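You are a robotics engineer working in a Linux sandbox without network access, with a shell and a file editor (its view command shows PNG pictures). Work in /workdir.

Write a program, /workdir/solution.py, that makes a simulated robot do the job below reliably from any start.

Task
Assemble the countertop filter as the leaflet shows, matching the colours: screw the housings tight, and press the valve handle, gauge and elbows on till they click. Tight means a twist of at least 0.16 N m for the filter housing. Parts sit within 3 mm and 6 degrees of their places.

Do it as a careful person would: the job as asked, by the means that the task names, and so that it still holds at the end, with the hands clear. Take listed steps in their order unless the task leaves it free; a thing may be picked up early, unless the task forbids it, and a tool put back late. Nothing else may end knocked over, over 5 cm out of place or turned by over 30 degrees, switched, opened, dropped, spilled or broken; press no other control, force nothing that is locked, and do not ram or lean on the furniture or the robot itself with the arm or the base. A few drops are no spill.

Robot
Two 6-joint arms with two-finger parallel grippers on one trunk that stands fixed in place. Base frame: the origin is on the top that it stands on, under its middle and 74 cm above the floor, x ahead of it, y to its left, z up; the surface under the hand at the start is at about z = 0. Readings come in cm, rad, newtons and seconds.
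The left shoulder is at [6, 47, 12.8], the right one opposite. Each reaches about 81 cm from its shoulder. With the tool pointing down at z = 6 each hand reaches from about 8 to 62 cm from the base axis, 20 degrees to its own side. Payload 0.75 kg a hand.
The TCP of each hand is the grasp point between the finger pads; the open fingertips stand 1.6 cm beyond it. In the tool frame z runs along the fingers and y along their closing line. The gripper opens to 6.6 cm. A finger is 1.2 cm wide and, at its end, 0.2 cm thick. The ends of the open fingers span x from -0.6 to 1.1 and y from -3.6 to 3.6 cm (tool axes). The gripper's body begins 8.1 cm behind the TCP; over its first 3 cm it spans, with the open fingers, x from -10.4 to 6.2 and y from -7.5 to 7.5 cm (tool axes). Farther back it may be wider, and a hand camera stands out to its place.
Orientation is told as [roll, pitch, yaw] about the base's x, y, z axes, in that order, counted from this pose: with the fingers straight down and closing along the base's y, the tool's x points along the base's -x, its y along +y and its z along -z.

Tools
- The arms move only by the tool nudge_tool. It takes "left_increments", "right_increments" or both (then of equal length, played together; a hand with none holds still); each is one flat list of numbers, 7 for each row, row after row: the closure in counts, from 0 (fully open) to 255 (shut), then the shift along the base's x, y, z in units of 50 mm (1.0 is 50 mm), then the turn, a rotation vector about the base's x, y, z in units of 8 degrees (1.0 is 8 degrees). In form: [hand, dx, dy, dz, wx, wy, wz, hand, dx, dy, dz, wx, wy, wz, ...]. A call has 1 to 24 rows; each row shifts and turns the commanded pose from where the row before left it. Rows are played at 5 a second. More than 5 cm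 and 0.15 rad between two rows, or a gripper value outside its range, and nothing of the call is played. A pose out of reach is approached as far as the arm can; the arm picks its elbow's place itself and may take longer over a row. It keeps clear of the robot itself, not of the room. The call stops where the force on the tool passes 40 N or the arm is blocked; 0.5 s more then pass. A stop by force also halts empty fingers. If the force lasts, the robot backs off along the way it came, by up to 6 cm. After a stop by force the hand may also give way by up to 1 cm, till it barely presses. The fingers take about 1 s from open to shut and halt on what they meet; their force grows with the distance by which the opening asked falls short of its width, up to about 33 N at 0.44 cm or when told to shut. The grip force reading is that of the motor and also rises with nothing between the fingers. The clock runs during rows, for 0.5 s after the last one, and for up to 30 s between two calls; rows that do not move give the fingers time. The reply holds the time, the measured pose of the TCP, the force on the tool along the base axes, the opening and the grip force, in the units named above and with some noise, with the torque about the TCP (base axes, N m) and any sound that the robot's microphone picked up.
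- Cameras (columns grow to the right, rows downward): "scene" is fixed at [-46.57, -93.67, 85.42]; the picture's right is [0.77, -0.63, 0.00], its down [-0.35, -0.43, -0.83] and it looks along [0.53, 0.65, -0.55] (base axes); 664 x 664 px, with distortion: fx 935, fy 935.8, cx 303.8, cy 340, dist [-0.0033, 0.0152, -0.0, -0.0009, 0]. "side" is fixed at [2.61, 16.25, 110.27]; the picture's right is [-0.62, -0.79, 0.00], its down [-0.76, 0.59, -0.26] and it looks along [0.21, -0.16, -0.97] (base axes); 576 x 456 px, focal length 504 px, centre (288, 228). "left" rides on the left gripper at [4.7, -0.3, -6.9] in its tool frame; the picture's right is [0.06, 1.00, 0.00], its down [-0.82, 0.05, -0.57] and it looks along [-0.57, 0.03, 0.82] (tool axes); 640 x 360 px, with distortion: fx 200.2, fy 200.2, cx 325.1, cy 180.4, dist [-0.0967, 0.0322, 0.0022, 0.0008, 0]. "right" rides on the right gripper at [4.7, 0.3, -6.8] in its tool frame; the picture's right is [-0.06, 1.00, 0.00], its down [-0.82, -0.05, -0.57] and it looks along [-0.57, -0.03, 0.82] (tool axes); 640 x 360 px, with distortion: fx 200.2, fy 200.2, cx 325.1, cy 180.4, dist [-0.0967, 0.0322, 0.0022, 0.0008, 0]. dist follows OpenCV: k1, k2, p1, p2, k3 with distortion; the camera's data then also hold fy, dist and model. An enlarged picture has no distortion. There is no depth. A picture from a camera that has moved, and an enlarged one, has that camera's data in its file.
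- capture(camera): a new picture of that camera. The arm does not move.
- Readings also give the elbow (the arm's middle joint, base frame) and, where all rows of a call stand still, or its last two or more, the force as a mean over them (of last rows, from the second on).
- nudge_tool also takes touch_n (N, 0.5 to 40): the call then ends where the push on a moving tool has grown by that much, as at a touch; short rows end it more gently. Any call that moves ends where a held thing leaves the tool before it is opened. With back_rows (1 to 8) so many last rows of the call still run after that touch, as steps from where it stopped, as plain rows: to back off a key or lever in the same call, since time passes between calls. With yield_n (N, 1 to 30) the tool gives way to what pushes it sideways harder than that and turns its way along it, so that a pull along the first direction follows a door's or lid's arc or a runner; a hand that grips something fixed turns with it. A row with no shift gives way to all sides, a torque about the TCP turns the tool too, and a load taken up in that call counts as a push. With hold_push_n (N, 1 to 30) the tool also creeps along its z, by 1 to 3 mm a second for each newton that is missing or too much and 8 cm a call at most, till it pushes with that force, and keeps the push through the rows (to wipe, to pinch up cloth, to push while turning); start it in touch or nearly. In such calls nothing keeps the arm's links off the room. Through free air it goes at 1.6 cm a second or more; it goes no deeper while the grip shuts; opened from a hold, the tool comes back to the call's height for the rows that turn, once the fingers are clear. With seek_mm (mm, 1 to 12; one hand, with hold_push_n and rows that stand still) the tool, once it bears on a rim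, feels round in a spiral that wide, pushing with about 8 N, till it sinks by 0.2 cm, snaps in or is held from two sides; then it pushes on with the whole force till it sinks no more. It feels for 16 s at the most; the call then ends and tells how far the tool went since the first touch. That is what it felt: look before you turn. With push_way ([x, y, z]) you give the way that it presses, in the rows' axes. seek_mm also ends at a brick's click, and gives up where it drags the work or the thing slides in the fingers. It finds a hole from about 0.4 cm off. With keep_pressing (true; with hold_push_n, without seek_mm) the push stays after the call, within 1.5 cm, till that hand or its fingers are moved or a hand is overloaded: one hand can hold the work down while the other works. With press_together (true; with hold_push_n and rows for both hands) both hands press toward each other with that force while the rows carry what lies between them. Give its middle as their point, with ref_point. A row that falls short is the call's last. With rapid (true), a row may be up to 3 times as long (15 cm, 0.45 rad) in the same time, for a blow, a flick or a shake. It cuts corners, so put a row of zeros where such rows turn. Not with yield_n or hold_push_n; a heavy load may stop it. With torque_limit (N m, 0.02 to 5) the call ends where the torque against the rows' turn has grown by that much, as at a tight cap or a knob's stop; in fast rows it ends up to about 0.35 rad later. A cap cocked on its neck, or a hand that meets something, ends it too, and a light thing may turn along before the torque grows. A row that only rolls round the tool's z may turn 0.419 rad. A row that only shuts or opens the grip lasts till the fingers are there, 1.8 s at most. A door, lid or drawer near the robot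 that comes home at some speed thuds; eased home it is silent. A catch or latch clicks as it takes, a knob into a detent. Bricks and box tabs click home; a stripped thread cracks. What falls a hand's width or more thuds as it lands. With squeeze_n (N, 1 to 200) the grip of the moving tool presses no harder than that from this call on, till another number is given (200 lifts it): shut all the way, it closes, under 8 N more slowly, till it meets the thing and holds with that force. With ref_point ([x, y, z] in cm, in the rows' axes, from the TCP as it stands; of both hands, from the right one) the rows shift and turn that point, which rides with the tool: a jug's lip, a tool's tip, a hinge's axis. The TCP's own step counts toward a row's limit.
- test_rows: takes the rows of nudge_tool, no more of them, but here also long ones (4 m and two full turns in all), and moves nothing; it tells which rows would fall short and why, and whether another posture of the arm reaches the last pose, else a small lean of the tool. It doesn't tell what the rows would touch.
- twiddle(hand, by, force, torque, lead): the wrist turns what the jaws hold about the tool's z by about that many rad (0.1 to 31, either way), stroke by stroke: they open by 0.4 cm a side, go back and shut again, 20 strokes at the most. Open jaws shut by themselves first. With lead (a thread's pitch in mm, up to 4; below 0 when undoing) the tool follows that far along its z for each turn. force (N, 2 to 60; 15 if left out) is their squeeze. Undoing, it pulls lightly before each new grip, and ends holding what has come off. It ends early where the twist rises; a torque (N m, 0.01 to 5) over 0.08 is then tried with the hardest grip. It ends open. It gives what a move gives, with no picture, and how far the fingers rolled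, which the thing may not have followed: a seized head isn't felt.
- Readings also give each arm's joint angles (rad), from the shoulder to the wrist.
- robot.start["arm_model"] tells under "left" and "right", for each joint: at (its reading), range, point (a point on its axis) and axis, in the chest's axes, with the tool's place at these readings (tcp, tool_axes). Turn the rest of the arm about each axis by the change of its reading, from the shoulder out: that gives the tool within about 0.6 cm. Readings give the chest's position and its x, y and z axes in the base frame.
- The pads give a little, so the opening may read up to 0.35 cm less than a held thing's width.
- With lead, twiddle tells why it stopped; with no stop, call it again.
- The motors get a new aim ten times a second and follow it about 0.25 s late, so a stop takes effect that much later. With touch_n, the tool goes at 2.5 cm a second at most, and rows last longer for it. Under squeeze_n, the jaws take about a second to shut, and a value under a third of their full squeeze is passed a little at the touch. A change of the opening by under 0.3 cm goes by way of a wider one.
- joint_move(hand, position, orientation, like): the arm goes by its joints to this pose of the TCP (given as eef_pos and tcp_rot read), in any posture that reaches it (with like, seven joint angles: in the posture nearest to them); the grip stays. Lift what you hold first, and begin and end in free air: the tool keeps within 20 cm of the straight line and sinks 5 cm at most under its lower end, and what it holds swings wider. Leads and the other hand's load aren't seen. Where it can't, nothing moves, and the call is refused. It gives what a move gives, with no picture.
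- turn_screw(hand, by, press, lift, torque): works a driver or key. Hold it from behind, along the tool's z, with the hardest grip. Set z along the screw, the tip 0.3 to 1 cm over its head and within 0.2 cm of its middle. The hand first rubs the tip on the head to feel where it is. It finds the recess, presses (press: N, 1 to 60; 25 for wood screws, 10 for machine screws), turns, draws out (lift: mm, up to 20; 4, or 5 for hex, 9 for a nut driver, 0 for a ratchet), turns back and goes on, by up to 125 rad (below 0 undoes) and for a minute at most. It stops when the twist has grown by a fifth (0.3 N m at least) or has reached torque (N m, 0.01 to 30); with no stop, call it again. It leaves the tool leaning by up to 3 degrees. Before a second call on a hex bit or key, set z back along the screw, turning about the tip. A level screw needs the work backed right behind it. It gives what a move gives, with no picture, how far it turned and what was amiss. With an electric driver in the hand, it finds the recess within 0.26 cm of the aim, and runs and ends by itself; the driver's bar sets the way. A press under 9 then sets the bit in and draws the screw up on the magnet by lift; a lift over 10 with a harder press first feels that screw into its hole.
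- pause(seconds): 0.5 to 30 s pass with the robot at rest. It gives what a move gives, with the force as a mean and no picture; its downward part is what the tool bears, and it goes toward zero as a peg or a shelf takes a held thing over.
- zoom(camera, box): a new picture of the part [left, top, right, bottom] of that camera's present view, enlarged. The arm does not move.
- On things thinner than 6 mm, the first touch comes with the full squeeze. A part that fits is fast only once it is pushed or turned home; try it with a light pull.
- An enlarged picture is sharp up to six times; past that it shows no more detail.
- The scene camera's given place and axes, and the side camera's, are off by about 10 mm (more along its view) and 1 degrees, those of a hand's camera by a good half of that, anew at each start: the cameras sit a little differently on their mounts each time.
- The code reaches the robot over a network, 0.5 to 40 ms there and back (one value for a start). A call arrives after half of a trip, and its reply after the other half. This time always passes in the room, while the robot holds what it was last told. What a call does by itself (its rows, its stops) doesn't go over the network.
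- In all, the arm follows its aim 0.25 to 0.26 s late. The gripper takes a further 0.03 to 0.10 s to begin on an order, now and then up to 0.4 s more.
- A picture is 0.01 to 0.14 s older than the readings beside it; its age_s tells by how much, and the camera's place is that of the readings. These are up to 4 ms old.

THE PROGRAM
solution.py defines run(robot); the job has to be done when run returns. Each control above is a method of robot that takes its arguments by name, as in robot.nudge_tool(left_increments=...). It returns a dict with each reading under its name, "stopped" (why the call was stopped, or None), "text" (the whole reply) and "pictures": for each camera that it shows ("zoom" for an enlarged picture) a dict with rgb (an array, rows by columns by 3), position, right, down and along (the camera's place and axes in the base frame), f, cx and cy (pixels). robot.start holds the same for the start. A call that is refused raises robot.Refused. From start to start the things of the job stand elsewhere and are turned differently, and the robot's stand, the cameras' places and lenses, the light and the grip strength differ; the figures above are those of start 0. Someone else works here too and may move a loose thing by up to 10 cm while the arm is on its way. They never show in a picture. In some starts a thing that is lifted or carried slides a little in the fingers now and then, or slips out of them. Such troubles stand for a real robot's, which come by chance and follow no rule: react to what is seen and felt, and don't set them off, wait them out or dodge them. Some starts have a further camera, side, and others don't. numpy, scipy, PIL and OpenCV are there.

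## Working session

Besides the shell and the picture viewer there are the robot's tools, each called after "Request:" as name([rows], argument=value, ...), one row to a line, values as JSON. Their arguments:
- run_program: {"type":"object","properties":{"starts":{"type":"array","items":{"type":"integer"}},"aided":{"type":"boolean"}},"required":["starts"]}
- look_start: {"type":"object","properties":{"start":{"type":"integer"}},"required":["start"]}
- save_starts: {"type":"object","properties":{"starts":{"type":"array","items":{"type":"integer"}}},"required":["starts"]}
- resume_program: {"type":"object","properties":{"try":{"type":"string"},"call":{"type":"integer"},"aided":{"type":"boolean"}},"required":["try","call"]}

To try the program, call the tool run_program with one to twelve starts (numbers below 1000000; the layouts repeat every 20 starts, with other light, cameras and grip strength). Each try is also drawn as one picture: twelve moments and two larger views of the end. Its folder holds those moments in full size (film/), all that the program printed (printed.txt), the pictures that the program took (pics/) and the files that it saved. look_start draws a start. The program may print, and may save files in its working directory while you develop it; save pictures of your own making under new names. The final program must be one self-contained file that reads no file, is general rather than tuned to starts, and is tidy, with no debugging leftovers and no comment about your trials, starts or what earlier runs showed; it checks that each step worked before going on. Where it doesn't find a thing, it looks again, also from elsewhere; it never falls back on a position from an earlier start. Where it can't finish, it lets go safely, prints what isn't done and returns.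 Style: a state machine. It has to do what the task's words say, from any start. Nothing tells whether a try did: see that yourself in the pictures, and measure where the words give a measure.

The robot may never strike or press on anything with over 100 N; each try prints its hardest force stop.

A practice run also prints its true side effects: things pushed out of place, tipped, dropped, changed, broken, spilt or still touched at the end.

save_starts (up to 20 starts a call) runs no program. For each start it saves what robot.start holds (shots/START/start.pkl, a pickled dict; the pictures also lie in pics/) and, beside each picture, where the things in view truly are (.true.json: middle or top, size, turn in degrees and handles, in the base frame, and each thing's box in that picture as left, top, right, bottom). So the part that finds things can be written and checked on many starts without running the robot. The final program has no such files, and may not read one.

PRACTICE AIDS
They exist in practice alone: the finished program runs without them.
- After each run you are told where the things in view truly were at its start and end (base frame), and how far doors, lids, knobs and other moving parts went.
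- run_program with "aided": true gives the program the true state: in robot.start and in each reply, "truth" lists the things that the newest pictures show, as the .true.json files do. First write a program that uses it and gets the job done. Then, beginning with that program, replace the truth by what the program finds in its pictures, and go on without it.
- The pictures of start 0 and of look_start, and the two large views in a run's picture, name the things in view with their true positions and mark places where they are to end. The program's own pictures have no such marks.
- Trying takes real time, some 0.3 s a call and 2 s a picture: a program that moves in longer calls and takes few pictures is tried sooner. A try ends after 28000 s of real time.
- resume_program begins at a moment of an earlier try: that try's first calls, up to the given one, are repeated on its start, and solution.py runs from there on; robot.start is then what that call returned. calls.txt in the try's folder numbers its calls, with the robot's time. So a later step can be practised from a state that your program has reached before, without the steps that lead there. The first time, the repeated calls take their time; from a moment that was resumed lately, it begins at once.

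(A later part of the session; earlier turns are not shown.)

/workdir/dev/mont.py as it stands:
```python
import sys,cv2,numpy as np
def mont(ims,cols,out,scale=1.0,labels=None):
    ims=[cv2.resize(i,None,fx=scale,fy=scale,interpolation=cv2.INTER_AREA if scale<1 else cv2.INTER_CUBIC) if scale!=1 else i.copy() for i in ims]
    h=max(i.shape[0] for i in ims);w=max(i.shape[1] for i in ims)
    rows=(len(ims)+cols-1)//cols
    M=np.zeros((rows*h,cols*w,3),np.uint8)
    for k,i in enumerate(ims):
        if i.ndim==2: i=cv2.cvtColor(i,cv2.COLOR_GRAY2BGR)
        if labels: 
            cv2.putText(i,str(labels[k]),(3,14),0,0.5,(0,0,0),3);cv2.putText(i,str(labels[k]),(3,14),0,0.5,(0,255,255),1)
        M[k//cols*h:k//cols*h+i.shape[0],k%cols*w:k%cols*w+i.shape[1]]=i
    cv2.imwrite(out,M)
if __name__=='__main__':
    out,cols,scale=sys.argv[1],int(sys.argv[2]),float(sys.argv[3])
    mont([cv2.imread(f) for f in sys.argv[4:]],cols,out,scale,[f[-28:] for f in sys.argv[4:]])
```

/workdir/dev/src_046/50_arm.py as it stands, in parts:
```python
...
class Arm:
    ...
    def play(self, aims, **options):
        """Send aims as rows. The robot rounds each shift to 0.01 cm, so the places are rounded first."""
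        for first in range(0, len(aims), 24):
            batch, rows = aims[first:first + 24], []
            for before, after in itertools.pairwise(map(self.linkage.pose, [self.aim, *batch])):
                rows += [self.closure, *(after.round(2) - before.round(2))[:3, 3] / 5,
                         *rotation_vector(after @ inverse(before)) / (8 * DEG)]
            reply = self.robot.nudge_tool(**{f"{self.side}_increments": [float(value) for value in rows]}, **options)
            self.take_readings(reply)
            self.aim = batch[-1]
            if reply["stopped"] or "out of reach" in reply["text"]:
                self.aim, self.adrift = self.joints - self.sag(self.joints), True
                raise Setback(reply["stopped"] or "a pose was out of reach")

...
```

View /workdir/v/feet_final.png

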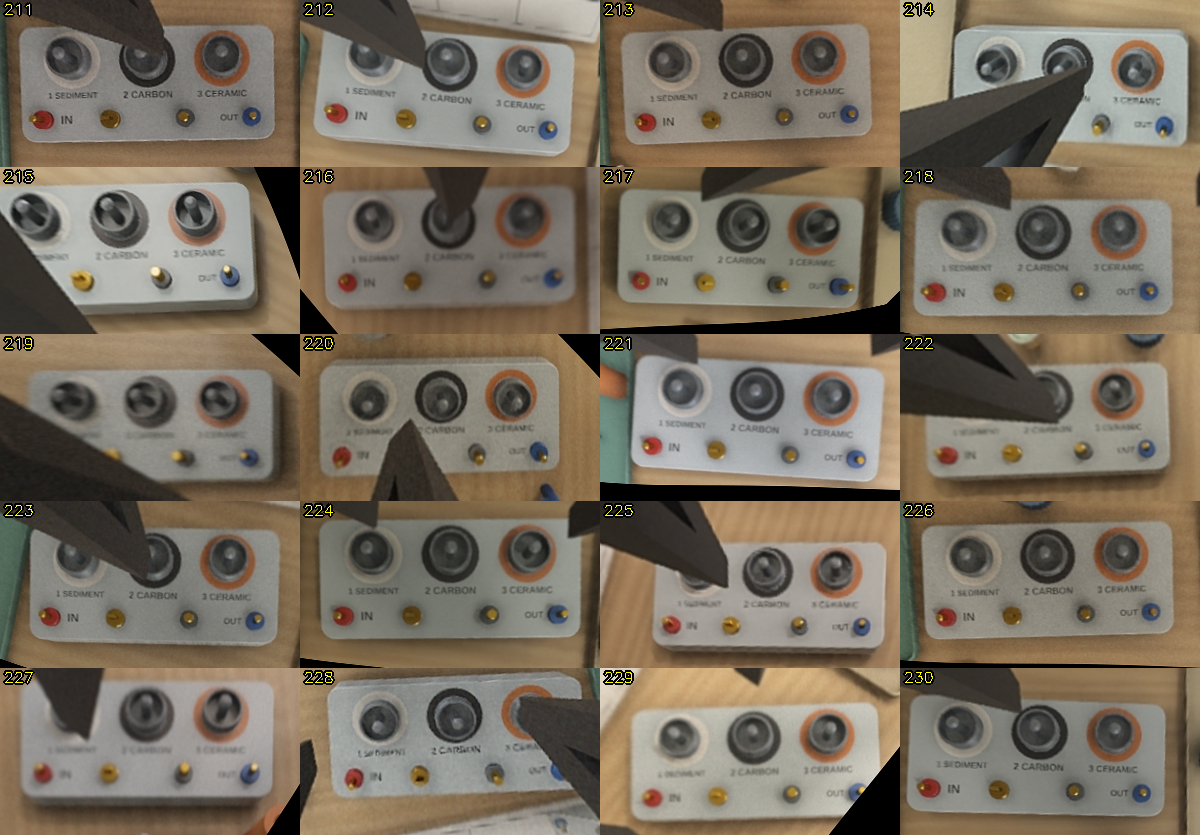

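```bash
cd /workdir; python3 - <<'E'
import glob,re,numpy as np
R=[]
for f in sorted(glob.glob('runs/03[6-9]*/log.txt')+glob.glob('runs/04*/log.txt')):
    free=[];st=''
    for l in open(f):
        if l[0].isupper(): st=l.split()[0]
        m=re.match(r'\s+twist ([\d. ]+) F .* turned ([\d.]+) fast (\w+)',l)
        if m and st=='SCREW':
            v=list(map(float,m[1].split()))
            if m[3]=='True':
                R.append((np.median(free or [np.nan]),v[-1],float(m[2]))); free=[]
            else: free.append(v[0])
R=np.array(R); print(len(R)); 
for n,c in(('free',R[:,0]),('end',R[:,1]),('rise',R[:,1]-R[:,0]),('turned',R[:,2])): print(n,np.nanpercentile(c,[0,2,10,50,90,100]).round(2))
E
cat runs/048_start224/calls.txt | awk '{print $1,$4}' | sed -n 60,175p | tr '\n' ' ' | sed 's/nudge_tool/n/g; s/capture/c/g'
```

```text
85
free [0.04 0.05 0.06 0.09 0.11 0.13]
end [0.34 0.35 0.38 0.59 0.85 1.11]
rise [0.24 0.27 0.3  0.52 0.76 1.03]
turned [18.79 18.81 18.85 18.91 19.03 19.17]
60 n 61 c 62 n 63 n 64 n 65 n 66 n 67 n 68 c 69 n 70 c 71 n 72 c 73 n 74 n 75 c 76 n 77 c 78 n 79 c 80 n 81 c 82 n 83 c 84 n 85 n 86 c 87 n 88 n 89 c 90 n 91 c 92 n 93 c 94 n 95 n 96 c 97 n 98 c 99 n 100 n 101 n 102 n 103 n 104 n 105 c 106 n 107 c 108 n 109 c 110 n 111 n 112 c 113 n 114 n 115 n 116 joint_move 117 n 118 c 119 n 120 n 121 c 122 n 123 n 124 c 125 zoom 126 n 127 n 128 n 129 c 130 n 131 c 132 n 133 c 134 n 135 n 136 c 137 n 138 n 139 c 140 n 141 n 142 n 143 n 144 n 145 n 146 c 147 zoom 148 n 149 c 150 n 151 c 152 n 153 c 154 n 155 n 156 c 157 n 158 n 159 c 160 n 161 c 162 n 163 c 164 n 165 c 166 n 167 n 168 c 169 n 170 c 171 n 172 c 173 n 174 c 175 n 
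```

```bash
cd /workdir/runs/048_start224/pics; ls *.png | awk -F_ '$1+0>=105 && $1+0<=170' | tr '\n' ' '; python3 /workdir/dev/mont.py /workdir/v/drop224.png 4 0.5 $(ls *.png | awk -F_ '$1+0>=112 && $1+0<=165' | head -20)
```

```text
105_right.png 109_left.png 111_left.png 113_left.png 117_left.png 119_left.png 128_right.png 130_right.png 132_right.png 135_right.png 142_right.png 146_left.png 150_right.png 151_zoom.png 156_left.png 158_left.png 160_left.png 164_left.png 167_left.png 
```

View /workdir/v/drop224.png

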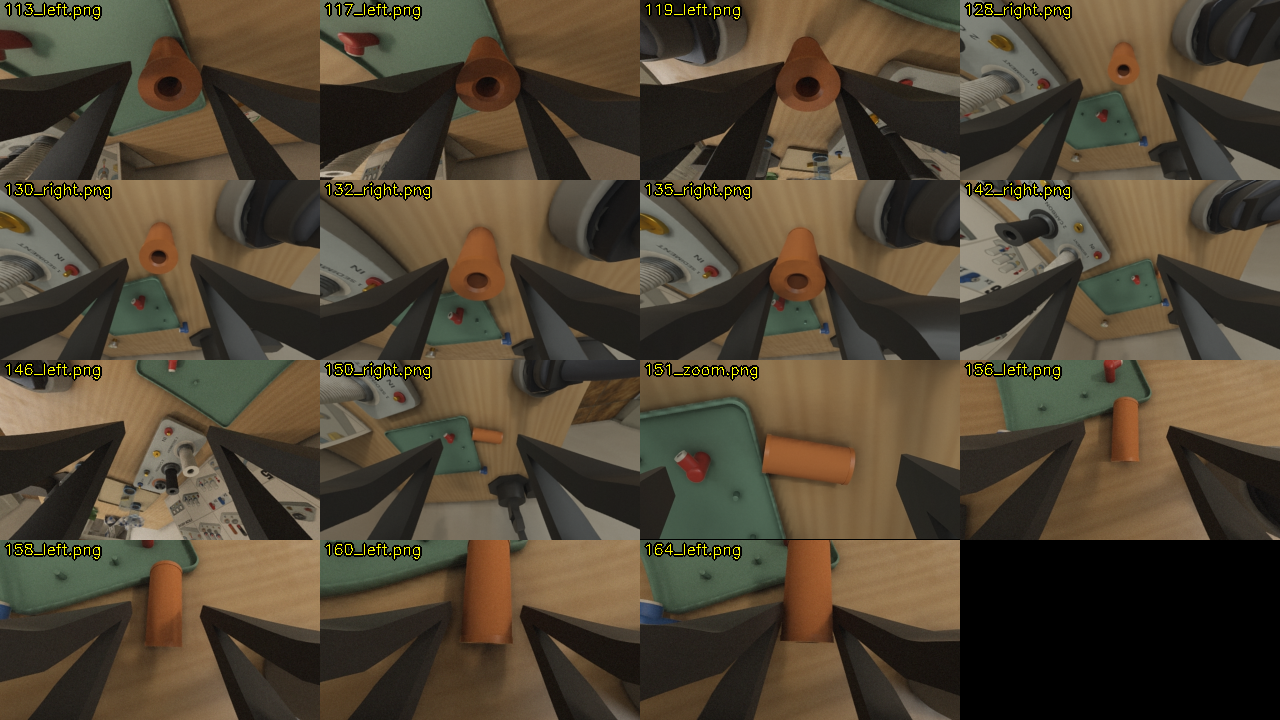

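```bash
cd /workdir; for d in runs/04[678]_*; do cmp -s solution.py $d/solution.py || echo "differs $d"; done; grep -c '' solution.py; grep -n -i -E 'truth|pickle|open\(|\bstart [0-9]|trial run|debug|TODO|print\(' solution.py; grep -n '#' solution.py | grep -v -- '-----'; cat runs/04[678]_*/printed.txt | sed 's/^[^,]*, //' | sort | uniq -c
```

```text
2243
1770:                print(f"{self.job.name}, {state.name.lower()}: {setback}")
2238:        print("Not done: " + ", ".join(undone) if undone else "The filter is assembled.")
22:# Geometry. Lengths are in cm, angles in rad, poses are 4 x 4 matrices.
124:# What the things look like
380:# The parts and the steps of the leaflet
540:# Vision: shapes are fitted to the borders of their paint
706:# Kinematics
758:# One arm with its gripper and camera
1018:# What stands where, and ways through it
1156:# Finding things
1460:# Choosing arms and grips
1717:# The state machine
1759:        self.held = None  # the part's pose in the tool's frame
1760:        self.foot = None  # the foot's pose as the working hand saw it last
1761:        self.illusion = np.zeros(3)  # how far the held part seems to be from where it is
1774:    # Moves that the states share
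1842:    # Poses that the states share
1870:    # Looks and feels that the states share
1930:    # The states
     20 The filter is assembled.
      1 aim: stopped in row 10 (right hand): the held thing left the tool; the commanded pose is now the measured one
      2 aim: the part has turned in the fingers
      5 approach: the part isn't where it was
      1 check: the part isn't home
      1 grasp: the fingers didn't close on the part
      3 grasp: the fingers don't get round the part
      1 set_down: the part has turned in the fingers
```

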